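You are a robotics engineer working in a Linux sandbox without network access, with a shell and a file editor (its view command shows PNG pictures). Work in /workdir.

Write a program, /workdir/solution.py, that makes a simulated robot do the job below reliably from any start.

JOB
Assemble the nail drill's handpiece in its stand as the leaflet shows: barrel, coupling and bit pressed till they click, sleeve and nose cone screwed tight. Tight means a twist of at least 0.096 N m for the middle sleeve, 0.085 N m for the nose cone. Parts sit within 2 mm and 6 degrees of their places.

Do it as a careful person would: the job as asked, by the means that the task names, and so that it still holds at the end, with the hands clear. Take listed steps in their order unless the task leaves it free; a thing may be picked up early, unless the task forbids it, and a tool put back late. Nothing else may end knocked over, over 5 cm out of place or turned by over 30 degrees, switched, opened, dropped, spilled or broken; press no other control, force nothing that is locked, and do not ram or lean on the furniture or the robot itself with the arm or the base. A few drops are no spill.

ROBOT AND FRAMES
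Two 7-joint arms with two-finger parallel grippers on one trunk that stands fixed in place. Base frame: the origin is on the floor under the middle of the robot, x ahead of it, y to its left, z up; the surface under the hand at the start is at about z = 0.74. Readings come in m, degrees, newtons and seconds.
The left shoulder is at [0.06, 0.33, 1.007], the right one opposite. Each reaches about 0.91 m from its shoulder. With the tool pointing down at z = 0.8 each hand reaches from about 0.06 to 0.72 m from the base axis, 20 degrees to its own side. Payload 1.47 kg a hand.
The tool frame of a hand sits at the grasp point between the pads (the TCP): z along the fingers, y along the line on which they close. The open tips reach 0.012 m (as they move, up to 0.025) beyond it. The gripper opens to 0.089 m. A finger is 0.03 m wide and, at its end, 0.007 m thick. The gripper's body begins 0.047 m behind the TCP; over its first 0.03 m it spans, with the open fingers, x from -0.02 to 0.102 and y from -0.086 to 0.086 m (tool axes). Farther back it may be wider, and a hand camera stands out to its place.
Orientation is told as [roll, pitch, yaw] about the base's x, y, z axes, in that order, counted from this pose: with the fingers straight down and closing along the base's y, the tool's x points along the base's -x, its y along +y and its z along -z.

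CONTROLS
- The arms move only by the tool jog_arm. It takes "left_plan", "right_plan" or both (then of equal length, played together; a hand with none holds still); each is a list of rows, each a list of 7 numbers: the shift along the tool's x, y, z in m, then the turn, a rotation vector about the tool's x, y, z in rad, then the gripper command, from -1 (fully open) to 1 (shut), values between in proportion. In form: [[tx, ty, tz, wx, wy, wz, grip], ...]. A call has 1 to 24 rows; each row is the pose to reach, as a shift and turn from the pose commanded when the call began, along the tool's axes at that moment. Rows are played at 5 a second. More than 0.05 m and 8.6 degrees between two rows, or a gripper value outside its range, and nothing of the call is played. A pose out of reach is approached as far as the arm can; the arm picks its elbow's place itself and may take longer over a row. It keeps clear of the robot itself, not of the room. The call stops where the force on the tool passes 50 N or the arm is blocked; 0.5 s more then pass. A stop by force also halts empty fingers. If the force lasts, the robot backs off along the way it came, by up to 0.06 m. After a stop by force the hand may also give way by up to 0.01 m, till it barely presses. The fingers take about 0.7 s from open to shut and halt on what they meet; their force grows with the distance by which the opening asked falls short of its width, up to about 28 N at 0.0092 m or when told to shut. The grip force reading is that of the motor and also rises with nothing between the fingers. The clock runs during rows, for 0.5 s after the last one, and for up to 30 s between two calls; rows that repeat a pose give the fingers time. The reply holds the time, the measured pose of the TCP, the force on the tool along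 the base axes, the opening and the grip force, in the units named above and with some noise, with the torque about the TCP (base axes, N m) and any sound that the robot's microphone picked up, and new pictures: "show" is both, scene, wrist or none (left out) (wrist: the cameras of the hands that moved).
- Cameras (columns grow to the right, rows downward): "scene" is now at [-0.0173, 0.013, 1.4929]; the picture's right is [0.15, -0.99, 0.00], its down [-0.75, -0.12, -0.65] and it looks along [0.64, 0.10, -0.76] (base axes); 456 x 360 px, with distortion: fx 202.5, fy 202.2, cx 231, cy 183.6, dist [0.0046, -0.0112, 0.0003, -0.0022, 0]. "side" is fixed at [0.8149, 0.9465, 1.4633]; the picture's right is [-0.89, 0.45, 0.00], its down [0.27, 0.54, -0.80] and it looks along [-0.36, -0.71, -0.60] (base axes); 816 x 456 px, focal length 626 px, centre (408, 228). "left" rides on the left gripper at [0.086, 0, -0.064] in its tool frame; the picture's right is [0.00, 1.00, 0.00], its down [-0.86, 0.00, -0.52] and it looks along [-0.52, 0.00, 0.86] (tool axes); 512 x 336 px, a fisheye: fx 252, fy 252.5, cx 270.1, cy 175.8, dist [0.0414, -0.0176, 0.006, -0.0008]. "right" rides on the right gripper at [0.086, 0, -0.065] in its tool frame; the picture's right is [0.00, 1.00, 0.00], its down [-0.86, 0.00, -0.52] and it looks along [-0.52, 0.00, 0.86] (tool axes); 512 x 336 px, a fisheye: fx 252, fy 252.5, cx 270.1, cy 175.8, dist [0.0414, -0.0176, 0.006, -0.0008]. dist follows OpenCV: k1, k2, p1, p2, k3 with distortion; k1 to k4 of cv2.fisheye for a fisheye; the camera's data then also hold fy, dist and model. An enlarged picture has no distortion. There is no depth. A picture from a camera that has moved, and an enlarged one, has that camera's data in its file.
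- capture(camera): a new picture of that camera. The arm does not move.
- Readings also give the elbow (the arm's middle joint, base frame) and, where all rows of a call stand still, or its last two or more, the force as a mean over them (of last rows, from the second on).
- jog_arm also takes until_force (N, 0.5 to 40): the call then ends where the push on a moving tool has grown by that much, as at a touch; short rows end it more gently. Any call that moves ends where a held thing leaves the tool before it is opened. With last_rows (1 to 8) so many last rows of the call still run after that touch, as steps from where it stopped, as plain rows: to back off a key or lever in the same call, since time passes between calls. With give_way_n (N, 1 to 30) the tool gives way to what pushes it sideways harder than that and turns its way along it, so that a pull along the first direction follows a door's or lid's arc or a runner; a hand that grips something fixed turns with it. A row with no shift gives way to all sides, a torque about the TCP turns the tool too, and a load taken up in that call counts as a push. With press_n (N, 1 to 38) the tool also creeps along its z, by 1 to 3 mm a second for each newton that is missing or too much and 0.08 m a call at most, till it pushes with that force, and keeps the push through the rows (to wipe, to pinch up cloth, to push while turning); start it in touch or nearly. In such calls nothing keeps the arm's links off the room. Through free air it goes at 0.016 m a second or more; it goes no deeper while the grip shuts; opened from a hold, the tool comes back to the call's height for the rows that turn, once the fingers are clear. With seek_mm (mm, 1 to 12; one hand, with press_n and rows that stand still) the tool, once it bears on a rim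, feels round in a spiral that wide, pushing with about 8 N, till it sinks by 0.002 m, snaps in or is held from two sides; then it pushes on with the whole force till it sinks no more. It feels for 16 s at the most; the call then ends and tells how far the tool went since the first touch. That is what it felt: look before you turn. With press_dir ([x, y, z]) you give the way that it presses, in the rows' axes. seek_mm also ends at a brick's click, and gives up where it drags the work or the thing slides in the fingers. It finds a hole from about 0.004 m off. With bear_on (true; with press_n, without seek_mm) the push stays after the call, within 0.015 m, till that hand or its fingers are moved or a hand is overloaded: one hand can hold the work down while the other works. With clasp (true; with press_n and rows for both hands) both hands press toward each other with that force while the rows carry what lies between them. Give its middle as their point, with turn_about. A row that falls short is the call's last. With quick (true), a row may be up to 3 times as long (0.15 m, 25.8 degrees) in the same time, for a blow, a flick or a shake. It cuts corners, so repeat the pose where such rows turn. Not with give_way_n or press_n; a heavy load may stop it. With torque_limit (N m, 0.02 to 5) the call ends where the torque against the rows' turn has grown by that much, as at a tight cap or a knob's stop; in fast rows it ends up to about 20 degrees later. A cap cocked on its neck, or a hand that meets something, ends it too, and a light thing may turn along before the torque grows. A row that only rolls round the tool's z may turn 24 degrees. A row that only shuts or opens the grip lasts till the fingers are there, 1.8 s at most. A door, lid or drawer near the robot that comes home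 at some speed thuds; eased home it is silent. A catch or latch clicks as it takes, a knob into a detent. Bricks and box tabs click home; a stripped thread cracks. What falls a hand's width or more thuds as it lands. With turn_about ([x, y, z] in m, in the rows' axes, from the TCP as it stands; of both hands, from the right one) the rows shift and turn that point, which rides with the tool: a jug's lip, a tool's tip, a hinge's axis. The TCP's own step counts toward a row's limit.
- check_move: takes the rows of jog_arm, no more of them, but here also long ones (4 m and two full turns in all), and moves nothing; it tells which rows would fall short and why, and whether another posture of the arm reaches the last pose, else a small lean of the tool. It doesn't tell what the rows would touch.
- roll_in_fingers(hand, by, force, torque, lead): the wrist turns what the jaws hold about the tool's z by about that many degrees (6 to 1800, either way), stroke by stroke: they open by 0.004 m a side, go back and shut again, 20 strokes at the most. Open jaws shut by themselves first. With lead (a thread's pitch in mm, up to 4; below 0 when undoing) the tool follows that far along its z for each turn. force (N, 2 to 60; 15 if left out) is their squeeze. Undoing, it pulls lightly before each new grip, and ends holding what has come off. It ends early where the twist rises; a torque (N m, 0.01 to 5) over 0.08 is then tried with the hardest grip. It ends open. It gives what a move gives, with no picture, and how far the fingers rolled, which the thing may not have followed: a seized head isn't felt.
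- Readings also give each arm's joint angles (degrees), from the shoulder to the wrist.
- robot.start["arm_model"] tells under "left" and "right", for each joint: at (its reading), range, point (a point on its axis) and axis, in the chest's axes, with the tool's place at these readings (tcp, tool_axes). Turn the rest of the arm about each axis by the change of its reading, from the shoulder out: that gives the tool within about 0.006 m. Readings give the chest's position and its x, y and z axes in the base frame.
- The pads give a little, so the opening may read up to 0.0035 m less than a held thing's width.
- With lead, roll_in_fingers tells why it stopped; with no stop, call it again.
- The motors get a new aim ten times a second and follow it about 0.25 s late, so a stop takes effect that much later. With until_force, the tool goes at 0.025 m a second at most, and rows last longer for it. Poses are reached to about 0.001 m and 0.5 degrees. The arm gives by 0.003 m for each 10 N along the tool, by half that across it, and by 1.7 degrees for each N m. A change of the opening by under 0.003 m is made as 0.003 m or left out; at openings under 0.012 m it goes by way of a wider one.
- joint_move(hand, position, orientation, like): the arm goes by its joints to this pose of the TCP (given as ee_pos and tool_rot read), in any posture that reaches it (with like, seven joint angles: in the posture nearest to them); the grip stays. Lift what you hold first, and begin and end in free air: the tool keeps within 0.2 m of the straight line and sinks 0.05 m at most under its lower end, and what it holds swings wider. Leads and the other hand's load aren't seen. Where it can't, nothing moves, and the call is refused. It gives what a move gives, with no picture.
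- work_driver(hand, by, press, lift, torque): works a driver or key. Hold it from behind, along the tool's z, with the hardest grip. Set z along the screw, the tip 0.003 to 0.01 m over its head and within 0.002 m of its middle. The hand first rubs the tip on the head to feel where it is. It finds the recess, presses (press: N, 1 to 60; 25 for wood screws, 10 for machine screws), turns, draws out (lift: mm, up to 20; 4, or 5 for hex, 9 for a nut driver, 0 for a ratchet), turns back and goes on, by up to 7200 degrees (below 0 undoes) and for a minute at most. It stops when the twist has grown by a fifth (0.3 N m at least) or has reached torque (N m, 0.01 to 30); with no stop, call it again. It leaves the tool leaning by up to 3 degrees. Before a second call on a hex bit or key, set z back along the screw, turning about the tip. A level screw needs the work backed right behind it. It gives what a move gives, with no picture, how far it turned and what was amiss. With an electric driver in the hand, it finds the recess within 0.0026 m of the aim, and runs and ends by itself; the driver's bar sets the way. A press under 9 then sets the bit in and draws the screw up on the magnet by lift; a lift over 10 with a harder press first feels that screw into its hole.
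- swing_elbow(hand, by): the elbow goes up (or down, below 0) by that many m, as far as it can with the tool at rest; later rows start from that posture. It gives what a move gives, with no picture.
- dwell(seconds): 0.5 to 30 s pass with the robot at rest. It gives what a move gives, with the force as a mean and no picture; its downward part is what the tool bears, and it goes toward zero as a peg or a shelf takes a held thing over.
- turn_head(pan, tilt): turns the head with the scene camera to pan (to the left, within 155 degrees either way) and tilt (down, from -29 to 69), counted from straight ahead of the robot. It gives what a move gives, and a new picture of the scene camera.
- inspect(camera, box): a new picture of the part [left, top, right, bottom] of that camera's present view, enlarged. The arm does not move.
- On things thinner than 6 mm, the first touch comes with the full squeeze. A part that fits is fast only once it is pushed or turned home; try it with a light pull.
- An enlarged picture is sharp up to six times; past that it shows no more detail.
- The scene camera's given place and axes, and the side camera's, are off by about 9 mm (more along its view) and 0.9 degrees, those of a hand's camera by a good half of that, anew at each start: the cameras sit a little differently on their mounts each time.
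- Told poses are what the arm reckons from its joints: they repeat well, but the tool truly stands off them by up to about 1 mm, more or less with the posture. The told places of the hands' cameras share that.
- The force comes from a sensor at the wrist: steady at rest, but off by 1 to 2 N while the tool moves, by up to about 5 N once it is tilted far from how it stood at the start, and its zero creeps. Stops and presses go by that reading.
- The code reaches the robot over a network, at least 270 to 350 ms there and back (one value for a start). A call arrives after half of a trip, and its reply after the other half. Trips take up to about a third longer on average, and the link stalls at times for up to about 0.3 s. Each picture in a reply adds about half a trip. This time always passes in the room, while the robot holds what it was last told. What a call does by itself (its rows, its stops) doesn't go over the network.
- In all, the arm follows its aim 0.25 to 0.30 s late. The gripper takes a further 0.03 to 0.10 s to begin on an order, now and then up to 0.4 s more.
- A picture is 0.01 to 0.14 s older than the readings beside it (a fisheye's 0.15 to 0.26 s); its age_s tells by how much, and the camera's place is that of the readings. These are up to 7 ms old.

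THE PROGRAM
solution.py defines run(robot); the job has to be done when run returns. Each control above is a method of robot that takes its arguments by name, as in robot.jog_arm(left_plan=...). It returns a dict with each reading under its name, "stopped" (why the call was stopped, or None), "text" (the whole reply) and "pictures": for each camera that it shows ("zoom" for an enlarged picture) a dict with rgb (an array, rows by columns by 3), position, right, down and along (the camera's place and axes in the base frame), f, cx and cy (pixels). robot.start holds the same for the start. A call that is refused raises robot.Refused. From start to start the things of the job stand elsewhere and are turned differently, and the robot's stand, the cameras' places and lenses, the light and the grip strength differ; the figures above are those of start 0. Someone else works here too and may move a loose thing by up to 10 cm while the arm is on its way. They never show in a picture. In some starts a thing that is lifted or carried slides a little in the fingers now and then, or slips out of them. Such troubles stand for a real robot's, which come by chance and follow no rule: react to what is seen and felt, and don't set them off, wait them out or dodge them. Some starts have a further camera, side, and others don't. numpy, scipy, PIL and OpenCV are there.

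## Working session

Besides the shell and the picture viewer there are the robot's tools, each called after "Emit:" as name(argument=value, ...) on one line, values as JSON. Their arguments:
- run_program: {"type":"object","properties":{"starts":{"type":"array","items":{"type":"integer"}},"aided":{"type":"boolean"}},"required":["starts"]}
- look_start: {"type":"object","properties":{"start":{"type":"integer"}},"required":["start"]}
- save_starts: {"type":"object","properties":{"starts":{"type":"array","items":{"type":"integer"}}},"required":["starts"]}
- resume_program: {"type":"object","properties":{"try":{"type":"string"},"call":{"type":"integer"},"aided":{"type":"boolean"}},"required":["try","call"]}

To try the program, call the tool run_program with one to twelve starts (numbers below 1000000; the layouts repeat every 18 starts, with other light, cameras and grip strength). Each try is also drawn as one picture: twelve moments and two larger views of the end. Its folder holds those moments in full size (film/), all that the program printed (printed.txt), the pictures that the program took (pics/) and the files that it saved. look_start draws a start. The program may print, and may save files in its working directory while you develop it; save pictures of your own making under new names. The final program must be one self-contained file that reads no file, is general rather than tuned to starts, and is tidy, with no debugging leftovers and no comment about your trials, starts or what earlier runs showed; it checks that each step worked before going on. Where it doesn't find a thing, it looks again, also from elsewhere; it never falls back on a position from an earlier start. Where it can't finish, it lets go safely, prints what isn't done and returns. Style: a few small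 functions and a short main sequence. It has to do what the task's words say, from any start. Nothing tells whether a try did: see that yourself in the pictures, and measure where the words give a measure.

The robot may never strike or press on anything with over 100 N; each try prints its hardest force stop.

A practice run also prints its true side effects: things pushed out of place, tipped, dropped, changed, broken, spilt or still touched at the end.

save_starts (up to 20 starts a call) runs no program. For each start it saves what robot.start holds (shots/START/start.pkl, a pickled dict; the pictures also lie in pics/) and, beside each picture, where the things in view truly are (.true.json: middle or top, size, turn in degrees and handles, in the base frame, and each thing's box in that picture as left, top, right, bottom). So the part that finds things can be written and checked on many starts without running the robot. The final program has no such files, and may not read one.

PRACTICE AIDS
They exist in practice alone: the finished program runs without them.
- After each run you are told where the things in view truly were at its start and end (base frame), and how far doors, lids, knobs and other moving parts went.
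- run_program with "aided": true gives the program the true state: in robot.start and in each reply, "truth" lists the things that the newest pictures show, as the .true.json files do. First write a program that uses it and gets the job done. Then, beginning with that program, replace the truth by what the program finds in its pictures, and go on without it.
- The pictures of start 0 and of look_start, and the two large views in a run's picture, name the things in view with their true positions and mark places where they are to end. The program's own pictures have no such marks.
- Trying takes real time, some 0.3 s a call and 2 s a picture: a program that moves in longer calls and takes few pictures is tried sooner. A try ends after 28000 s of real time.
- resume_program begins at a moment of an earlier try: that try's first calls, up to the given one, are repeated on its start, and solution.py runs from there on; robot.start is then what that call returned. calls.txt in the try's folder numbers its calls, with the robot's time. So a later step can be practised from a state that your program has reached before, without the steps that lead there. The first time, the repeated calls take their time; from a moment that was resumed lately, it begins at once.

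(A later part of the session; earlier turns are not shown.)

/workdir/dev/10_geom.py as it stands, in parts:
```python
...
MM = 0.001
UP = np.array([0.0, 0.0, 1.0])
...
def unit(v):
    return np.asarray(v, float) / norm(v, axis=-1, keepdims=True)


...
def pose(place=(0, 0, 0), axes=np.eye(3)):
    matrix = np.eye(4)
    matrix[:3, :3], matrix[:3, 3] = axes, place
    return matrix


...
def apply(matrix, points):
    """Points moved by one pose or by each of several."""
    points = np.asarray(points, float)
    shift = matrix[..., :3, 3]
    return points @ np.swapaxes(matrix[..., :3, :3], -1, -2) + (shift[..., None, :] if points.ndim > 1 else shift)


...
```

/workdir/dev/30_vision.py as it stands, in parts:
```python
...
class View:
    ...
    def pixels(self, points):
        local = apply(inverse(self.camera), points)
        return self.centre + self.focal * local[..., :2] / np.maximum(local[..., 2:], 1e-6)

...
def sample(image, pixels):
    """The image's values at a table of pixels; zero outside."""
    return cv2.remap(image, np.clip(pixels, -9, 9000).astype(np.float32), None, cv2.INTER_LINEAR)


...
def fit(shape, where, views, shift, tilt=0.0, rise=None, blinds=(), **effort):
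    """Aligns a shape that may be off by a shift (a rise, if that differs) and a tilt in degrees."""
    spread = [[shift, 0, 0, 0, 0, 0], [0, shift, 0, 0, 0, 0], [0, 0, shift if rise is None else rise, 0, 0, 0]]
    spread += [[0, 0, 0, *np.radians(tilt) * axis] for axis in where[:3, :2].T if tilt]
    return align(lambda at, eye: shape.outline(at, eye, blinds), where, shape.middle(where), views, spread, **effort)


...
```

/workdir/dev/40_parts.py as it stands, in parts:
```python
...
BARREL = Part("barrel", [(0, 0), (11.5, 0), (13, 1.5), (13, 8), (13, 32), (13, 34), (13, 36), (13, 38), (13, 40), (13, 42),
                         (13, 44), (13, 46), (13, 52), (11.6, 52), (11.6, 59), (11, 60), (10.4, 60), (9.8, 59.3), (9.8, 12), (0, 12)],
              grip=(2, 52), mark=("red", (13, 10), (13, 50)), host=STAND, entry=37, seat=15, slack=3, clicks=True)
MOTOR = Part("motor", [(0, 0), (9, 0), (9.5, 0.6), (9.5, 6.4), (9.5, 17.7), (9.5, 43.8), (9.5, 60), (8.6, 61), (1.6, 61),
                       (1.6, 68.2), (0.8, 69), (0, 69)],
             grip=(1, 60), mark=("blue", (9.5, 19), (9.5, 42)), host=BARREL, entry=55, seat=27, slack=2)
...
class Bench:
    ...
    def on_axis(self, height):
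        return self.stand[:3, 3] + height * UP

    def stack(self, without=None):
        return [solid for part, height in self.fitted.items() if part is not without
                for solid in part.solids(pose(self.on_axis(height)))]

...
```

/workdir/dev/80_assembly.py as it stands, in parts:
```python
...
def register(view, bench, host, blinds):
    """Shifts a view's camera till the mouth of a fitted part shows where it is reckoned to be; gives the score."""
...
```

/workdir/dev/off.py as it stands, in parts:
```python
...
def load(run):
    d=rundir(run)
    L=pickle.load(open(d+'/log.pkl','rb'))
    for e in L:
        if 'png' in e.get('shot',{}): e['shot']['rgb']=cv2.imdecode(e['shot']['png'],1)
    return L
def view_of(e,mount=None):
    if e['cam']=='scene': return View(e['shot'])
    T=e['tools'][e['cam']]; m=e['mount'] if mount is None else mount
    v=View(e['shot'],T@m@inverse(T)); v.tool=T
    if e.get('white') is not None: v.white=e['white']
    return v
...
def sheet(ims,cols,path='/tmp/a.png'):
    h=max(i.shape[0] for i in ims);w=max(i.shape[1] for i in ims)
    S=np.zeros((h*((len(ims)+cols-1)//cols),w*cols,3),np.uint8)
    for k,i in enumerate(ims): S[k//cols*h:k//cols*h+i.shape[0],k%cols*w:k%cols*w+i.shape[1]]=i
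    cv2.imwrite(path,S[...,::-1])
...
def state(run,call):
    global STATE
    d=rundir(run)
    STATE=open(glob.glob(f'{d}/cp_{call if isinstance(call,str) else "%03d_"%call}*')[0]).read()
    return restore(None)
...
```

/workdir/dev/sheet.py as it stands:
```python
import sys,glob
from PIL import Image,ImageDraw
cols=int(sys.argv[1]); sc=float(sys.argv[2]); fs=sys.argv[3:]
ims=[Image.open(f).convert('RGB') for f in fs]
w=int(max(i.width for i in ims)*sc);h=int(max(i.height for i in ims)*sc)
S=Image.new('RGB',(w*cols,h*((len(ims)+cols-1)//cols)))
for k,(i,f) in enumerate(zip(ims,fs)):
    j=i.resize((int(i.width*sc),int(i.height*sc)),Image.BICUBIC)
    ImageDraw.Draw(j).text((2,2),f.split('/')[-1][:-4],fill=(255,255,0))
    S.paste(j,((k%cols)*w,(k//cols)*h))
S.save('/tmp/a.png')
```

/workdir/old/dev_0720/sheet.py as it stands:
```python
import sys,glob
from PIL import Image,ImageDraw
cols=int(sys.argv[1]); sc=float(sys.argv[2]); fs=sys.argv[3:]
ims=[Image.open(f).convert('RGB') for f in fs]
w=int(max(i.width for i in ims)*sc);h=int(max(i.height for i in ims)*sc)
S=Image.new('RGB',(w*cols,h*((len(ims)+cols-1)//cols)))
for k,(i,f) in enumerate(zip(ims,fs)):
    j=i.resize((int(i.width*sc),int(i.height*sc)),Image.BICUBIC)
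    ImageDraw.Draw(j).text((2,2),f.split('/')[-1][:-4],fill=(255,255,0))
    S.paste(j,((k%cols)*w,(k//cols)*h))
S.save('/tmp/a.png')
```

```bash
cd /workdir; ls runs/016_start1/d_*bearing* | head -12; ls runs/016_start3/d_*coupling* | wc -l; rm -f /tmp/a.png; python3 dev/sheet.py 2 0.85 $(ls runs/016_start1/d_*insert_bearing* | sed -n '2p;3p;6p;7p;13p;14p') $(ls runs/016_start3/d_*insert_coupling* | sed -n '2p;3p'); cut -c1-140 runs/016_start3/out.txt | sed -n '/^3307/,$p' | grep -v "plan \|register\|calib\|truth stand\|  press \|held\|lifted\|examine\|at grasp\|closed\|survey\|found.* 0\.[012]. alt\|STOP" | sed 's/jog_arm stopped in row/STOP/; s/(.* hand): the force.*//' | grep -v STOP | head -100
```

```text
runs/016_start1/d_375_pick_bearing.jpg
runs/016_start1/d_387_insert_bearing.jpg
runs/016_start1/d_390_insert_bearing.jpg
runs/016_start1/d_394_insert_bearing.jpg
runs/016_start1/d_397_insert_bearing.jpg
runs/016_start1/d_400_insert_bearing.jpg
runs/016_start1/d_403_insert_bearing.jpg
runs/016_start1/d_407_insert_bearing.jpg
runs/016_start1/d_410_insert_bearing.jpg
runs/016_start1/d_414_insert_bearing.jpg
runs/016_start1/d_417_insert_bearing.jpg
runs/016_start1/d_420_insert_bearing.jpg
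48
3307   lowered to 94.1729 [1.0, -0.6, 0.1]
3336   lowered to 94.0972 [-0.1, -0.4, -0.6]
3364   lowered to 92.0337 [0.9, -1.1, 0.2]
3371   pushed to 90.7598 [-0.3, -0.5, 14.6]
3376   measured [0.4489, 0.2123, 92.7592] tilt 2.02 0.4981
3376    truth coupling [0.598, 0.089, 0.853] yaw 130.0 tilt 0 [0.844, 0.862]
3392   over left [0.2172, -0.1255, -0.9439] 0.3735 -34.0
3460   #979 jog_arm heard: snap
3464   measured [0.2947, 0.1075, 87.4644] tilt 3.9515 0.4465
3464    truth coupling [0.597, 0.089, 0.848] yaw 130.0 tilt 1 [0.839, 0.857]
3464 == checkpoint 982 done coupling t 2094.1
3466   grasp left 0.036 [[0.03, 0.939, -0.342], [-0.001, -0.021, 0.036]] direct
3472   last look 0.4477 [-0.148, 0.0475, -0.6454] 0.2342
3521   lowered to 74.8311 [2.6, -2.5, -0.9]
3554   lowered to 75.3411 [2.5, -2.2, -0.7]
3575   lowered to 71.1872 [1.4, -0.7, -0.5]
3579   measured [1.6071, 0.7308, 71.1082] tilt 1.0158 0.4672
3579    truth middle sleeve [0.597, 0.089, 0.856] yaw -68.0 tilt 1 [0.823, 0.89]
3595   over left [-0.4202, -0.1332, 0.6565] 0.373 -3.9
3674   #1042 roll_in_fingers fingers rolled: 900.0 | strokes: 6
3674     rolled [0.4385, -1.3233, -2.5697] [0.6, -0.3, -0.5]
3735   #1043 roll_in_fingers fingers rolled: 488.0 | strokes: 5 | stopped: the twist at the wrist rose to the torque asked for
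3735     rolled [-0.2615, -0.4233, -4.2697] [0.6, -0.3, -0.6]
3741   measured [0.097, -0.489, 66.7616] tilt 0.3145 0.3559
3741    truth middle sleeve [0.598, 0.089, 0.852] yaw -69.0 tilt 0 [0.819, 0.885]
3741 == checkpoint 1048 done middle sleeve t 2317.9
3742   grasp left 0.023 [[-0.0, 0.0, -1.0], [0.0, 0.0, 0.028]] direct
3748   last look 0.5176 [1.0609, -1.422, 0.0788] 0.9787
3775   lowered to 132.4232 [0.4, -0.6, 4.7]
3788   lowered to 131.9912 [0.1, -0.7, 4.8]
3799   lowered to 132.2246 [0.9, -1.0, 4.4]
3822   lowered to 131.915 [0.3, 0.3, 5.4]
3825 TROUBLE the bearing does not go in
3825    truth bearing [0.595, 0.092, 0.892] yaw -94.0 tilt 0 [0.888, 0.896]
4503 TROUBLE the bearing could not be fetched
4503    truth bearing [0.414, 0.505, 0.951] yaw 91.0 tilt 9 [0.945, 0.956]
4515   put down [0.6874, 1.0891, 4.6349] [0.6, -0.5, -0.4]
4545     #1340 found bearing 0.40 alt 0.11 flip 0.39 err 0.9 tilt 90/90 [0.636, -0.04, 0.755] [-0.69, 0.72, -0.0]
4546   grasp right 0.023 [[-0.017, 1.0, 0.0], [0.0, -0.021, 0.018]] direct
4552   last look 0.3996 [-0.267, 0.2235, -0.034] 0.1527
4571   !refused joint_move was refused: it found no way there; nothing moved
4600   lowered to 132.3015 [-0.8, 0.1, 3.1]
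4616   lowered to 134.5356 [-0.1, 0.2, 2.4]
4644   lowered to 133.8848 [-0.3, 0.3, 2.4]
4661   lowered to 132.8327 [-0.4, -0.2, 2.6]
4664 TROUBLE the bearing does not go in
4664    truth bearing [0.596, 0.091, 0.895] yaw -169.0 tilt 0 [0.891, 0.899]
4684   put down [0.0532, 0.071, -1.332] [-0.1, -1.2, 1.9]
4700   scene 0.4082 0.5358 0.4075
4793     #1458 found bearing 0.36 alt 0.12 flip 0.34 err 0.8 tilt 90/90 [0.634, -0.041, 0.755] [-0.68, 0.73, -0.0]
4794   grasp left 0.023 [[-0.018, 1.0, 0.0], [0.0, -0.022, 0.018]] direct
4807   last look 0.4021 [-0.4373, -0.4323, -0.1029] 0.7707
4850   lowered to 132.0953 [2.5, -1.3, -2.3]
4872   lowered to 131.1725 [-0.2, -0.5, 4.1]
4878   measured [0.0632, -0.0313, 132.666] tilt 1.5011 0.3832
4878    truth bearing [0.595, 0.09, 0.889] yaw 101.0 tilt 1 [0.885, 0.893]
4900   over left [-2.6375, 0.3386, 0.5812] 0.3172 -3.5
4935   measured [-0.2269, 0.1525, 132.286] tilt 0.7986 0.3508
4935    truth bearing [0.596, 0.089, 0.889] yaw 101.0 tilt 1 [0.884, 0.893]
4935 TROUBLE the bearing is not home
4935    truth bearing [0.596, 0.089, 0.889] yaw 101.0 tilt 1 [0.884, 0.893]
4948   over left [-2.2399, -0.602, 0.7436] 0.4583 25.6
4979   measured [-0.1536, -0.4582, 131.7347] tilt 0.8026 0.3932
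4979    truth bearing [0.598, 0.089, 0.888] yaw 101.0 tilt 1 [0.884, 0.892]
4979 TROUBLE the bearing is not home
4979    truth bearing [0.598, 0.089, 0.888] yaw 101.0 tilt 1 [0.884, 0.892]
4994   over left [-0.6779, -0.4959, 0.492] 0.3973 -4.2
5030   measured [-0.1342, -0.1733, 131.6963] tilt 0.1929 0.3458
5030    truth bearing [0.598, 0.089, 0.888] yaw 101.0 tilt 0 [0.884, 0.892]
5030 TROUBLE the bearing is not home
5030    truth bearing [0.598, 0.089, 0.888] yaw 101.0 tilt 0 [0.884, 0.892]
5044   over left [0.211, -0.8282, 0.4889] 0.4937 -3.9
5074   measured [-0.1058, -0.0194, 131.6745] tilt 0.4711 0.3898
5074    truth bearing [0.599, 0.089, 0.888] yaw 101.0 tilt 0 [0.884, 0.892]
5074 TROUBLE the bearing is not home
5074    truth bearing [0.599, 0.089, 0.888] yaw 101.0 tilt 0 [0.884, 0.892]
5085   over left [0.9056, -0.6424, 0.1867] 0.3539 25.6
5121   measured [-0.0924, -0.1919, 131.5383] tilt 0.239 0.3185
5121    truth bearing [0.598, 0.089, 0.888] yaw 101.0 tilt 0 [0.884, 0.892]
5121 == checkpoint 1598 done bearing t 3423.4
5125   grasp right 0.02 [[0.138, 0.219, -0.966], [-0.003, -0.005, 0.067]] direct
5141   last look 0.5808 [1.4401, -0.4563, -0.3118] 0.908
5205   lowered to 101.1795 [-1.1, -1.7, 4.5]
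5212   measured [0.2145, -0.5745, 101.0759] tilt 1.3078 0.422
5212    truth spindle [0.599, 0.089, 0.881] yaw -103.0 tilt 0 [0.853, 0.91]
5212 == checkpoint 1624 done spindle t 3479.4
5216   grasp right 0.034 [[-0.585, -0.398, -0.707], [0.007, 0.005, 0.033]] direct
5229   last look 0.4144 [0.041, -3.1299, -1.0371] 2.2828
5289   lowered to 106.2291 [-0.7, -1.4, 4.2]
5295   measured [-0.2105, 0.0945, 106.7319] tilt 0.6307 0.3593
5295    truth lock ring [0.599, 0.089, 0.868] yaw -144.0 tilt 0 [0.859, 0.877]
5295 == checkpoint 1650 done lock ring t 3538.1
5300   grasp right 0.034 [[0.244, -0.087, -0.966], [-0.004, 0.001, 0.031]] direct
5316   last look 0.3321 [2.1688, -1.3128, 0.3374] 1.2346
5371   lowered to 129.0011 [0.4, -0.5, 1.3]
5376   measured [0.3546, -0.5769, 128.3019] tilt 3.0231 0.3669
5376    truth nose cone [0.599, 0.089, 0.896] yaw 62.0 tilt 1 [0.881, 0.91]
5393   over left [1.1002, -0.4148, 0.5779] 0.4245 25.9
5479   #1690 roll_in_fingers fingers rolled: 900.0 | strokes: 6
5479     rolled [-1.1888, 0.0355, -2.3246] [0.7, -0.2, -1.1]
```

View /tmp/a.png

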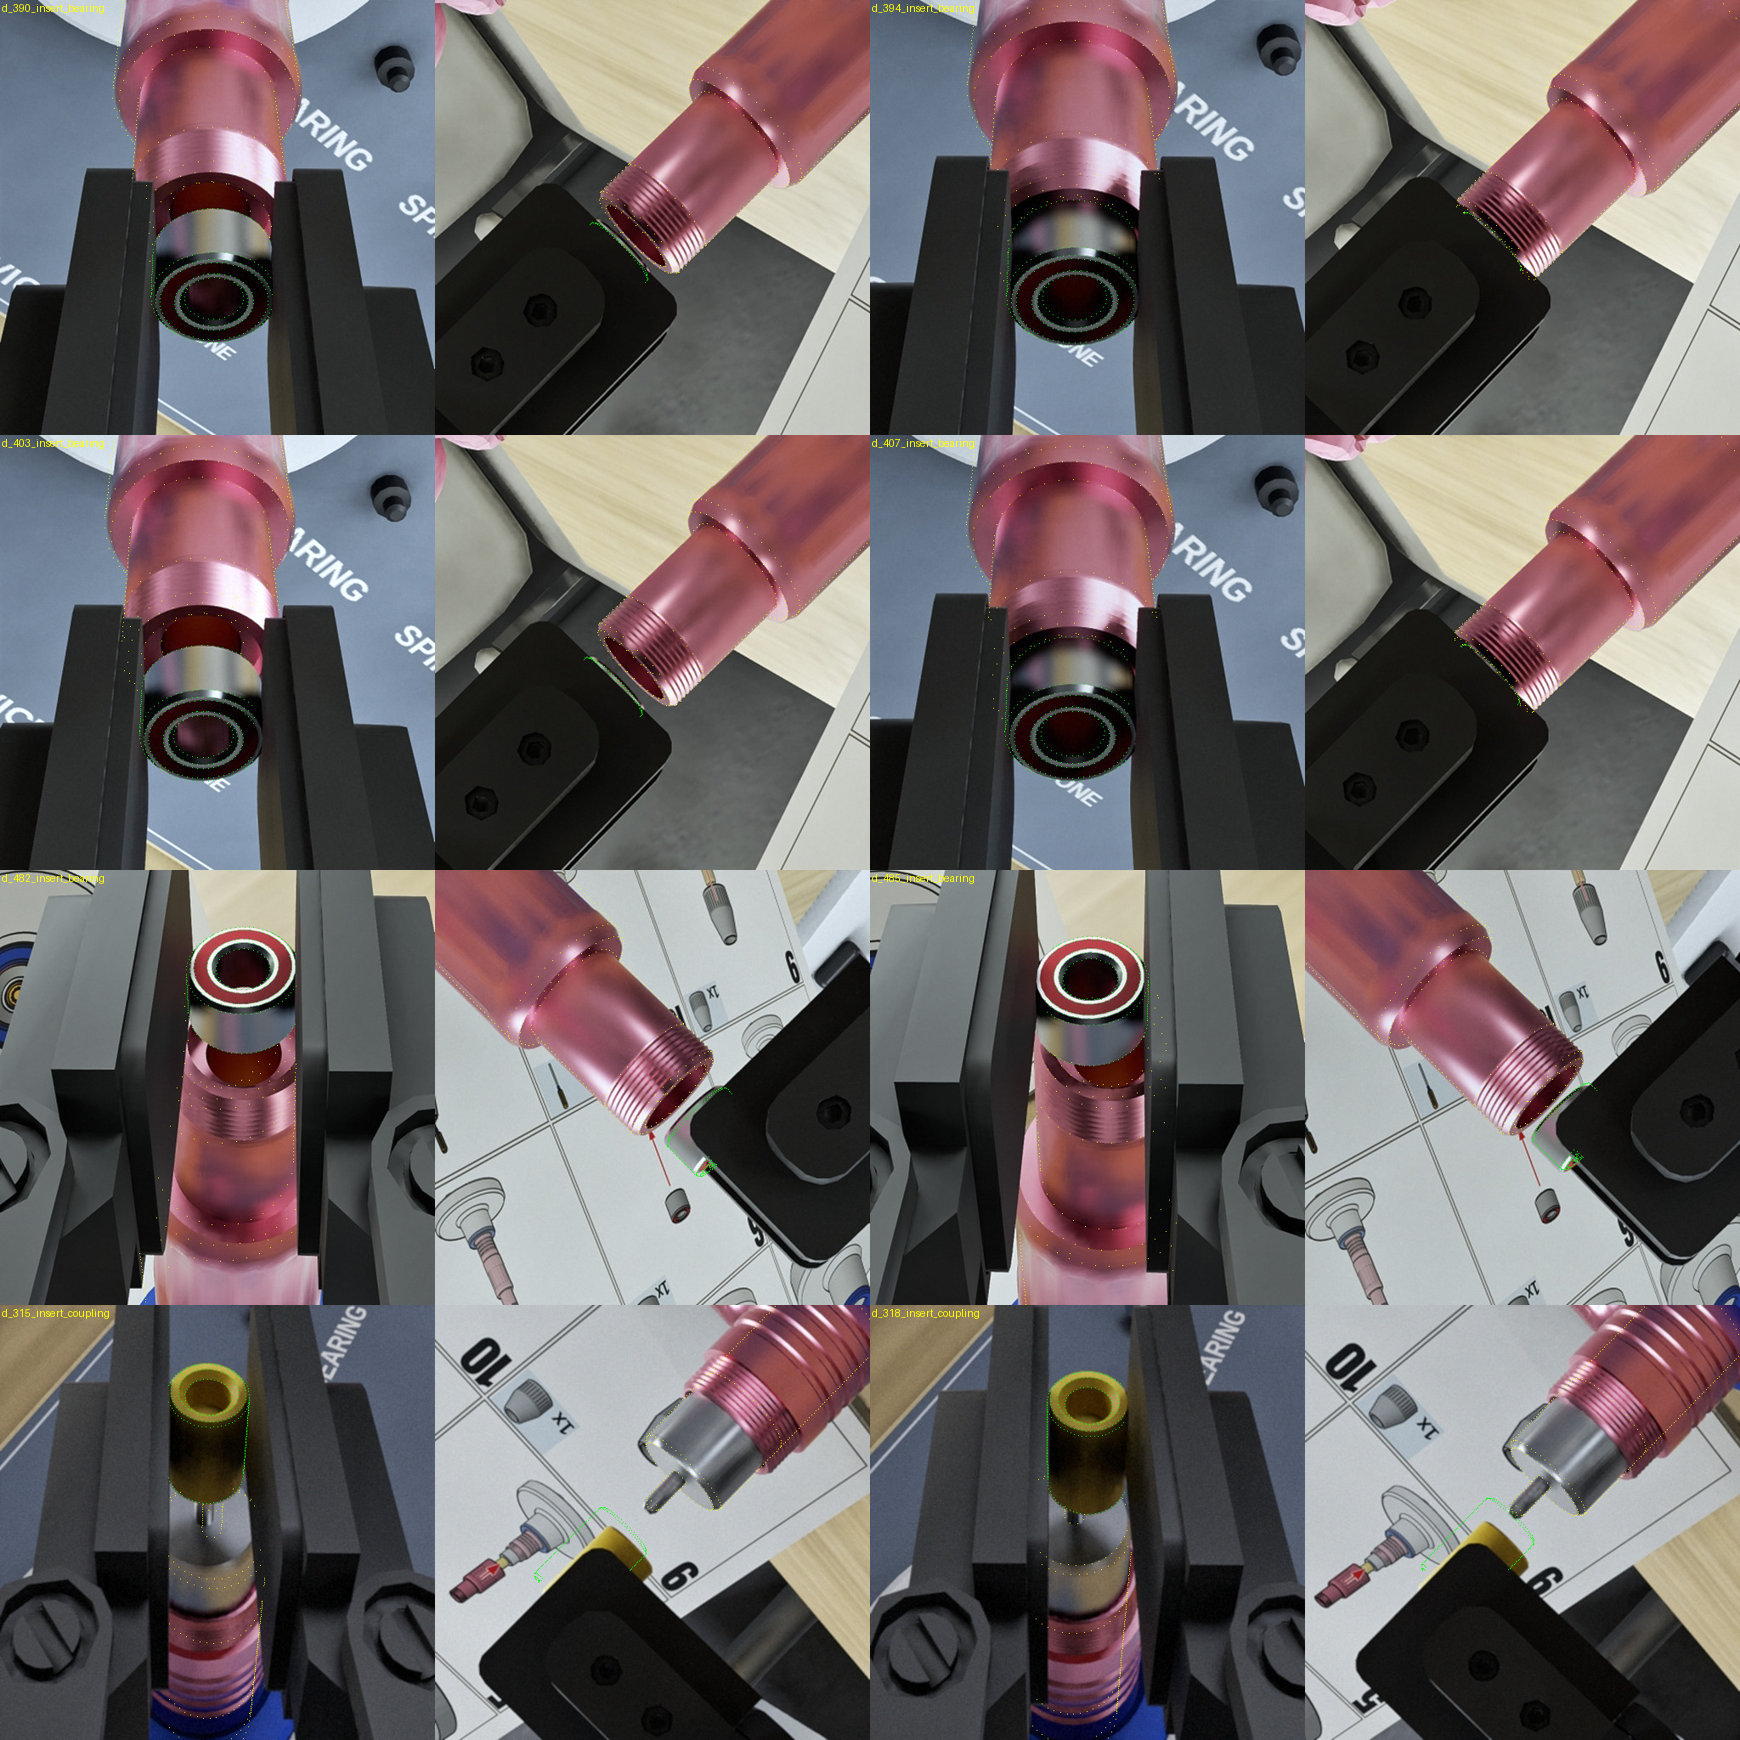

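```bash
cd /workdir; for d in runs/015_*; do echo $d $(stat -c %y $d/out.txt | cut -c12-19) $(ls -tr --time-style=+%T -l $d/cp* 2>/dev/null| awk '{print $6}' | head -1) $(tail -1 $d/out.txt | cut -c1-5); done; sed -n '/^ 523/,/^ 735/p' runs/016_start3/out.txt | grep press | awk '{printf "%s/%s ", $3, $6} END {print ""}'; sed -n '/^3392/,/^3464/p' runs/016_start3/out.txt | grep press | awk '{printf "%s/%s ", $3, $6} END {print ""}'; sed -n '/^4900/,/^4979/p' runs/016_start3/out.txt | grep press | awk '{printf "%s/%s ", $3, $6} END {print ""}'; sed -n '/^5479/,$p' runs/016_start3/out.txt | grep -v "plan\|regis" | cut -c1-150; sed -n '/^ 400/,/^ 486/p' runs/016_start3/out.txt | cut -c1-150
```

```text
runs/015_start0 07:44:03 07:40:38 266
runs/015_start1 07:39:53
runs/015_start10 07:55:20 07:41:06 926
runs/015_start11 07:44:14 07:41:00 263
runs/015_start12 07:44:30 07:40:57 279
runs/015_start7 07:52:55 07:40:59 784
runs/015_start8 07:43:57 07:40:42 261
runs/015_start9 07:43:44 07:40:51 247
0.613/0.2] 0.613/1.7] 0.513/5.0] 0.513/6.8] 0.413/8.3] 0.413/9.8] 0.513/12.3] 0.513/13.5] 0.513/14.9] 0.413/16.4] 0.413/19.5] 0.413/21.0] 0.513/22.6] 0.513/25.1] 0.413/26.5] 0.413/27.9] 0.313/29.5] 0.313/31.2] 0.213/34.3] 0.213/35.3] 0.113/36.8] 0.9958/-0.1] 0.6958/1.2] 0.5958/5.1] 0.5958/6.7] 0.5958/8.3] 0.5958/9.9] 0.7958/12.3] 0.7958/13.6] 0.6958/14.9] 0.7958/17.6] 0.6958/19.0] 0.6958/20.4] 0.5958/21.9] 0.5958/23.9] 0.5958/25.7] 0.5958/27.3] 0.4958/28.2] 0.3958/31.6] 0.1958/33.5] 0.1958/34.3] 0.0958/35.8] -0.0042/38.8] 0.5065/0.1] 0.5065/1.2] 0.4065/5.1] 0.3065/6.6] 0.3065/7.9] 0.2065/9.3] 0.2065/11.6] 0.2065/13.2] 0.2065/14.5] 0.1065/15.9] 0.0065/17.8] -1.1935/17.7] 
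0.1466/0.4] 0.1466/1.6] 0.0466/4.7] 0.1466/6.3] 0.1466/7.3] 0.0466/8.6] -0.0534/11.3] -0.0534/12.2] -0.1534/13.7] -0.2534/14.9] -0.5534/16.9] -0.7534/18.4] -0.8534/19.4] -0.9534/20.7] -1.0534/22.3] -1.2534/23.1] -1.3534/24.7] -1.5534/25.6] -1.6534/28.4] -1.7534/29.7] -1.8534/30.9] -1.9534/32.1] -1.8534/34.5] -1.8534/35.9] -2.0534/37.2] 
0.2332/-0.2] 0.3332/0.9] 0.1332/4.3] 0.0332/5.8] 0.0332/6.4] -0.0668/7.6] -0.0492/2.3] -0.0492/4.7] -0.1492/6.0] -0.2492/6.8] -0.5492/8.4] 
5479   #1690 roll_in_fingers fingers rolled: 900.0 | strokes: 6
5479     rolled [-1.1888, 0.0355, -2.3246] [0.7, -0.2, -1.1]
5556   #1691 roll_in_fingers fingers rolled: 524.0 | strokes: 5 | stopped: the twist at the wrist rose to the torque asked for
5556     rolled [-0.7888, 0.2355, -3.5246] [0.8, -0.2, -1.3]
5566   measured [-0.1711, -0.6619, 124.6517] tilt 0.3977 0.3252
5566    truth nose cone [0.599, 0.089, 0.892] yaw 70.0 tilt 0 [0.877, 0.906]
5566    truth stand [0.598, 0.089, 0.772] yaw -17.0 tilt 0 [0.749, 0.795]
5566 == checkpoint 1698 done nose cone t 3731.6
5569   grasp left 0.0154 [[0.239, -0.1, -0.966], [-0.005, 0.002, 0.045]] direct
5580   last look 0.3958 [0.9324, -1.364, 0.0479] 3.0077
5585   at grasp [0.6269, -0.5231, 0.0399] [0.8, -0.3, -1.4] None
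5588   closed 0.0065 27.2 [0.6, -0.9, -1.3]
5594   lifted 0.0065 [0.8, -0.2, -1.6]
5618   held [0.5186, 0.441, -0.8213] tilt 1.102 score [0.36, 0.36, 0.36] off [-0.16, 0.6331]
5626   held [-0.3193, 0.701, -0.37] tilt 0.1955 score [0.32, 0.32, 0.32] off [0.336, -0.1219]
5638   #1720 jog_arm stopped in row 13 (left hand): the force on the tool changed by as much as was asked; the commanded pose now lies on the row's li
5638   lowered to 146.7024 [1.0, -0.3, -0.6]
5648   #1721 jog_arm heard: snap
5648   pushed to 141.9084 [0.7, 0.7, 7.1]
5655   measured [0.1539, -0.1507, 142.5318] tilt 0.6424 0.4186
5655    truth bit [0.599, 0.088, 0.915] yaw -112.0 tilt 1 [0.895, 0.935]
5655    truth stand [0.598, 0.089, 0.772] yaw -17.0 tilt 0 [0.749, 0.795]
5655 == checkpoint 1724 done bit t 3783.9
 400   last look 0.4981 [-0.1148, -0.5375, -0.2894] 0.0436
 405   at grasp [-0.3345, 0.132, -0.2092] [0.0, 0.0, -0.2] None
 406   closed 0.0252 28.2 [-0.2, 0.4, 0.3]
 412   lifted 0.0252 [-0.1, -0.1, -0.5]
 419   !refused joint_move was refused: it found no way there; nothing moved
 445     register stand 0.3636 [0.6004, -0.7488, 0.4726]
 445     register stand 0.5547 [-0.1814, 0.0767, -0.0463]
 445   held [-0.6024, 0.5985, 0.3537] tilt 0.4736 score [0.39, 0.39, 0.39] off [-0.5211, 0.8208]
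 453     register stand 0.4 [0.6276, -0.5131, 0.432]
 453     register stand 0.5465 [-0.0766, 0.0375, 0.0013]
 453   held [0.127, 0.287, 0.0621] tilt 0.0844 score [0.4, 0.4, 0.4] off [-0.4612, -0.4865]
 460   #158 jog_arm stopped in row 10 (left hand): the force on the tool changed by as much as was asked; the commanded pose now lies on the row's lin
 460   lowered to 39.8224 [0.0, -0.3, -1.0]
 467     register stand 0.3949 [0.3222, -0.9388, 0.3907]
 467     register stand 0.503 [-0.0268, 0.0144, 0.0058]
 467   held [-0.2108, -0.0512, -0.5935] tilt 0.6358 score [0.41, 0.41, 0.41] off [0.1172, -0.1359]
 475     register stand 0.3884 [0.3525, -0.954, 0.4133]
 475     register stand 0.5275 [-0.0488, 0.0266, 0.0122]
 475   held [-0.2548, -0.3083, 0.6679] tilt 0.0741 score [0.42, 0.42, 0.42] off [0.135, -0.3745]
 486   #165 jog_arm stopped in row 14 (left hand): the force on the tool changed by as much as was asked; the commanded pose now lies on the row's lin
```

```bash
cd /workdir; for r in 1 3; do awk '/register/{gsub(/[\[\],]/,""); n=NF; printf "%.2f(%.1f %.1f %.1f) ", $(n-3),$(n-2),$(n-1),$n} /held/{gsub(/[\[\],]/,""); printf "| d %.1f %.1f %.1f s %s\n",$3,$4,$5,$9} /measured/{print "M"} /grasp (left|right)/{print}' runs/016_start$r/out.txt | awk '/grasp/{k=0;print;next} {if(k++<3)print}' | cut -c1-120 | head -48; done
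```

```text
 319   grasp left 0.035 [[-0.03, 0.866, -0.5], [0.001, -0.018, 0.054]] direct
 365   grasp left 0.035 [[-0.178, -0.923, -0.342], [0.004, 0.021, 0.052]] direct
0.27(1.1 -1.5 1.5) 0.62(-0.1 0.2 0.2) | d -0.9 2.0 -0.7 s 0.43
0.26(1.0 -1.6 1.5) 0.61(-0.2 0.2 0.2) | d 0.1 -0.0 0.2 s 0.45
0.61(-0.1 0.2 0.2) M
 512   grasp left 0.028 [[0.214, -0.146, -0.966], [-0.004, 0.003, 0.075]] direct
0.36(0.7 -1.9 -0.5) 0.40(0.2 -0.1 0.3) | d -0.7 2.1 1.1 s 0.48
0.35(0.9 -1.6 -0.5) 0.41(0.2 -0.2 0.4) | d -0.0 -0.2 0.0 s 0.45
0.44(0.2 -0.2 0.4) M
 584   grasp right 0.021 [[0.156, -0.988, 0.0], [-0.003, 0.022, 0.021]] staged
 637   grasp right 0.021 [[0.163, -0.987, 0.0], [-0.004, 0.022, 0.021]] staged
 707   grasp left 0.021 [[-0.034, -0.999, 0.0], [0.001, 0.022, 0.021]] direct
0.20(0.8 -0.9 1.7) 0.36(0.1 -0.5 -0.3) | d -0.8 0.3 -2.6 s 0.39
0.33(0.9 -0.6 1.3) 0.36(0.1 -0.6 -0.3) | d 0.0 0.1 0.0 s 0.44
0.36(0.2 -0.9 -0.5) M
 878   grasp right 0.036 [[-0.804, -0.322, -0.5], [0.018, 0.007, 0.033]] direct
0.34(0.1 -0.1 0.7) 0.36(0.0 -0.0 0.5) | d -1.2 -0.9 -0.5 s 0.38
0.34(0.1 -0.1 0.4) 0.35(-0.0 -0.1 0.4) | d -0.7 0.3 -0.1 s 0.39
0.37(0.1 0.1 0.6) M
1143   grasp right 0.023 [[-0.0, 0.0, -1.0], [0.0, 0.0, 0.028]] direct
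0.46(-0.6 0.2 0.2) 0.49(-0.8 -0.9 0.7) | d 0.8 0.2 0.5 s 0.55
0.40(-0.9 0.4 0.2) 0.50(-0.7 -0.8 0.6) | d -0.2 -0.4 -0.9 s 0.58
0.34(-1.2 0.2 0.4) 0.49(-1.2 -1.3 0.4) | d 0.3 -0.1 0.0 s 0.52
1276   grasp right 0.023 [[0.168, 0.986, 0.0], [-0.004, -0.022, -0.008]] staged
1327   grasp left 0.023 [[-0.546, -0.838, 0.0], [0.011, 0.018, 0.018]] direct
0.34(-1.1 -1.8 0.9) 0.43(-1.5 1.6 0.3) | d 2.1 1.2 -1.0 s 0.51
0.08(-1.2 -0.1 -1.2) 0.44(-1.5 1.6 0.4) | d -2.7 -1.5 0.8 s 0.5
0.28(-0.9 -1.8 1.1) 0.44(-1.5 1.6 0.3) | d 1.9 1.8 -0.8 s 0.54
1452   grasp left 0.023 [[-0.04, -0.999, 0.0], [0.001, 0.021, 0.018]] direct
0.69(-1.1 -0.7 -0.0) 0.52(-0.5 0.8 0.5) | d 0.8 1.0 -0.3 s 0.35
0.54(-1.1 -0.7 -0.1) 0.52(-0.5 0.8 0.3) | d 0.0 -0.0 0.5 s 0.47
0.55(-1.5 -0.9 -0.0) 0.51(-0.7 1.2 0.3) | d 0.4 0.1 -0.4 s 0.4
1653   grasp left 0.023 [[-0.546, -0.838, 0.0], [0.011, 0.018, 0.018]] direct
0.39(-0.3 0.7 -1.2) 0.45(-1.9 2.0 -0.1) | d 0.6 -1.4 1.0 s 0.45
0.21(-0.3 0.6 -1.0) 0.42(-1.9 1.9 -0.1) | d -0.1 0.5 0.5 s 0.54
0.25(0.2 0.5 -0.4) 0.43(-1.1 1.2 -0.1) | d -0.3 0.2 -0.4 s 0.52
1793   grasp left 0.023 [[-0.039, -0.999, 0.0], [0.001, 0.021, 0.018]] direct
0.40(-2.1 -0.6 -1.7) 0.44(-2.3 2.4 -0.5) | d 2.4 -0.0 1.5 s 0.45
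0.13(-1.2 0.9 -2.5) 0.41(-2.3 2.4 -0.5) | d -2.5 -0.2 -1.4 s 0.54
0.32(-1.9 -0.4 -1.8) 0.45(-2.3 2.4 -0.5) | d 2.4 0.4 1.7 s 0.52
1928   grasp left 0.023 [[-0.039, -0.999, 0.0], [0.001, 0.022, 0.018]] direct
0.45(-1.4 -0.3 -1.3) 0.49(-1.8 1.8 -0.1) | d 2.7 -1.1 -0.3 s 0.44
0.28(-1.1 -0.2 -1.0) 0.48(-1.8 1.9 -0.1) | d -1.3 1.2 1.9 s 0.52
0.24(-1.5 -0.0 -1.7) 0.48(-1.8 1.9 -0.1) | d 0.4 -0.2 0.1 s 0.5
2015   grasp right 0.02 [[0.246, 0.08, -0.966], [-0.005, -0.002, 0.067]] direct
0.38(-0.7 0.3 0.1) 0.53(-0.3 -0.4 0.2) | d 0.7 -0.7 0.8 s 0.51
0.45(-0.8 -0.2 0.2) 0.52(-0.4 -0.4 0.1) | d -0.1 -0.2 -0.4 s 0.5
0.54(-0.3 -0.4 0.1) M
 388   grasp left 0.035 [[-0.025, 0.866, -0.5], [0.001, -0.018, 0.054]] direct
0.36(0.6 -0.7 0.5) 0.55(-0.2 0.1 -0.0) | d -0.6 0.6 0.4 s 0.39
0.40(0.6 -0.5 0.4) 0.55(-0.1 0.0 0.0) | d 0.1 0.3 0.1 s 0.4
0.39(0.3 -0.9 0.4) 0.50(-0.0 0.0 0.0) | d -0.2 -0.1 -0.6 s 0.41
 738   grasp left 0.028 [[-0.0, 0.0, -1.0], [0.0, 0.0, 0.074]] direct
0.31(1.5 -1.1 -1.1) 0.34(1.4 -1.0 0.1) | d -1.8 0.7 0.4 s 0.42
0.34(1.4 -0.7 -0.9) 0.36(1.5 -1.1 0.1) | d -0.0 -0.0 0.5 s 0.45
0.44(1.6 -1.2 0.0) M
 802   grasp left 0.021 [[-0.432, 0.902, 0.0], [0.01, -0.02, 0.021]] direct
0.25(1.6 -0.1 1.5) 0.29(0.8 -1.7 -0.8) | d -1.2 -0.2 -2.1 s 0.38
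0.14(-1.0 3.1 -5.1) 0.29(0.8 -1.7 -0.7) | d 1.6 -0.0 1.4 s 0.42
0.28(1.6 -0.4 1.9) 0.30(0.8 -1.8 -0.7) | d -1.8 0.0 -1.9 s 0.39
1751   grasp left 0.021 [[-0.017, 1.0, 0.0], [0.0, -0.022, 0.021]] direct
0.20(1.6 -0.7 2.3) 0.33(0.9 -2.1 -0.7) | d -1.4 -0.0 -3.1 s 0.38
0.16(0.1 2.7 -3.6) 0.33(0.9 -1.9 -0.6) | d 1.4 -3.1 4.6 s 0.08
0.16(1.6 -0.7 2.2) 0.32(0.9 -1.9 -0.6) | d -1.3 3.2 -4.3 s 0.1
3020   grasp left 0.021 [[-0.431, 0.885, -0.174], [0.01, -0.02, 0.02]] direct
0.22(0.1 -0.4 -0.8) 0.40(0.1 -0.2 -0.8) | d -0.6 0.0 -0.3 s 0.45
0.26(-0.3 -0.6 -0.5) 0.37(0.1 -0.2 -0.9) | d 0.6 0.4 0.5 s 0.39
0.28(0.3 -0.1 -0.6) 0.39(-0.1 0.0 -0.9) | d -0.1 -0.5 -0.4 s 0.38
3210   grasp left 0.021 [[-0.016, 1.0, 0.0], [0.0, -0.022, 0.021]] direct
0.34(-0.0 0.1 -0.1) 0.38(-0.2 0.2 -0.9) | d 0.1 0.8 0.7 s 0.47
0.29(-0.3 -0.0 -0.2) 0.38(-0.2 0.2 -1.0) | d 0.1 0.2 -0.4 s 0.44
0.29(-0.4 0.0 -0.3) 0.39(-0.2 0.3 -1.1) | d 0.5 0.0 -0.1 s 0.48
3466   grasp left 0.036 [[0.03, 0.939, -0.342], [-0.001, -0.021, 0.036]] direct
0.23(-0.1 0.1 0.6) 0.30(0.1 -0.2 -0.3) | d 1.9 -1.8 -0.4 s 0.35
0.24(-0.4 -0.1 0.8) 0.32(0.0 -0.1 -0.3) | d 0.1 -0.4 -0.1 s 0.33
0.26(-0.1 0.0 0.5) 0.31(-0.1 0.1 -0.1) | d -0.0 -0.2 0.0 s 0.35
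3742   grasp left 0.023 [[-0.0, 0.0, -1.0], [0.0, 0.0, 0.028]] direct
0.45(-0.4 -0.2 0.1) 0.43(-0.2 0.2 0.2) | d 0.3 0.4 -0.4 s 0.45
0.41(-0.4 0.1 0.2) 0.43(-0.2 0.1 0.3) | d 0.0 -0.3 0.1 s 0.5
0.29(-1.1 0.6 0.8) 0.41(-1.3 1.0 0.3) | d 0.7 -0.6 -0.3 s 0.45
4546   grasp right 0.023 [[-0.017, 1.0, 0.0], [0.0, -0.021, 0.018]] direct
0.28(-1.8 2.5 -0.5) 0.27(-1.7 -0.8 -0.4) | d 2.7 -1.6 -0.7 s 0.38
0.17(-1.6 2.4 -0.3) 0.30(-1.6 -0.7 -0.4) | d -0.3 -0.2 -0.3 s 0.42
0.17(-1.8 1.9 -1.0) 0.31(-1.9 -0.9 -0.1) | d -0.7 0.1 1.6 s 0.41
4794   grasp left 0.023 [[-0.018, 1.0, 0.0], [0.0, -0.022, 0.018]] direct
0.55(-1.4 0.1 1.3) 0.45(-0.6 1.6 0.1) | d 1.7 -0.5 -1.4 s 0.34
0.62(-1.2 0.5 1.5) 0.47(-0.6 1.7 0.0) | d -0.1 -0.3 0.2 s 0.4
0.51(-2.8 -0.3 1.7) 0.44(-0.7 2.0 -0.3) | d 1.6 0.2 -0.0 s 0.37
5125   grasp right 0.02 [[0.138, 0.219, -0.966], [-0.003, -0.005, 0.067]] direct
0.40(0.6 -0.1 -0.1) 0.29(0.1 0.1 0.6) | d -1.3 0.7 -0.5 s 0.32
0.41(0.5 0.1 -0.1) 0.32(0.2 0.1 0.5) | d 0.1 -0.4 0.2 s 0.36
0.34(0.4 0.4 0.5) M
5216   grasp right 0.034 [[-0.585, -0.398, -0.707], [0.007, 0.005, 0.033]] direct
0.34(0.2 -0.0 0.3) 0.34(0.3 0.3 0.6) | d -1.2 -0.9 -0.3 s 0.34
0.39(0.5 -0.1 0.7) 0.35(0.4 0.3 0.6) | d 0.1 -0.1 -0.1 s 0.35
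0.30(0.4 0.3 0.8) M
```

```bash
cd /workdir; cat > /tmp/v3.py <<'E'
exec(open('/workdir/dev/off.py').read())
ims=[]
for r in ('16.1','16.3'):
    L=load(r); rig,b,_=state(r,'*done_motor')
    for tag,host,part in (('measure motor',BARREL,MOTOR),):
        e=[e for e in L if e['tag']==tag][0]; v=view_of(e)
        register(v,b,host,[])
        W,s=fit(part,pose(b.on_axis(part.seat)),[v],0.0005,1.5,1e-5,b.stack(part),rounds=18)
        # rectified side view
        x=unit(np.cross(UP,v.eye-W[:3,3])); xs=np.arange(-16,16,0.05)*MM; zs=np.arange(100,58,-0.05)*MM
        P=b.stand[:3,3]*[0,0,1]+(apply(W,[0,0,0.06])*[1,1,0])+xs[None,:,None]*x+zs[:,None,None]*UP
        im=sample(v.rgb,v.pixels(P)).astype(np.uint8).copy()
        for z in range(60,100,2): cv2.line(im,(0,int((100-z)*20)),(30 if z%10 else 60,int((100-z)*20)),(255,0,0)); cv2.putText(im,str(z),(32,int((100-z)*20)+4),0,0.4,(255,0,0))
        for p in (host,part):
            for sg in (-1,1): cv2.polylines(im,[np.int32([(320+sg*r_*2e4,(0.1-z-p.seat)*2e4) for r_,z in p.section])],False,(0,255,0))
        print(np.degrees(np.arcsin(unit(v.eye-W[:3,3]-0.06*UP)[2]))); ims.append(im)
sheet(ims,2)
E
rm -f /tmp/a.png; python3 /tmp/v3.py
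```

```text
    register barrel 0.4378 [0.2459, -0.2156, 0.3774]
6.893652590190463
    register barrel 0.4417 [1.6159, -1.1666, 0.0131]
6.324706640573266
```

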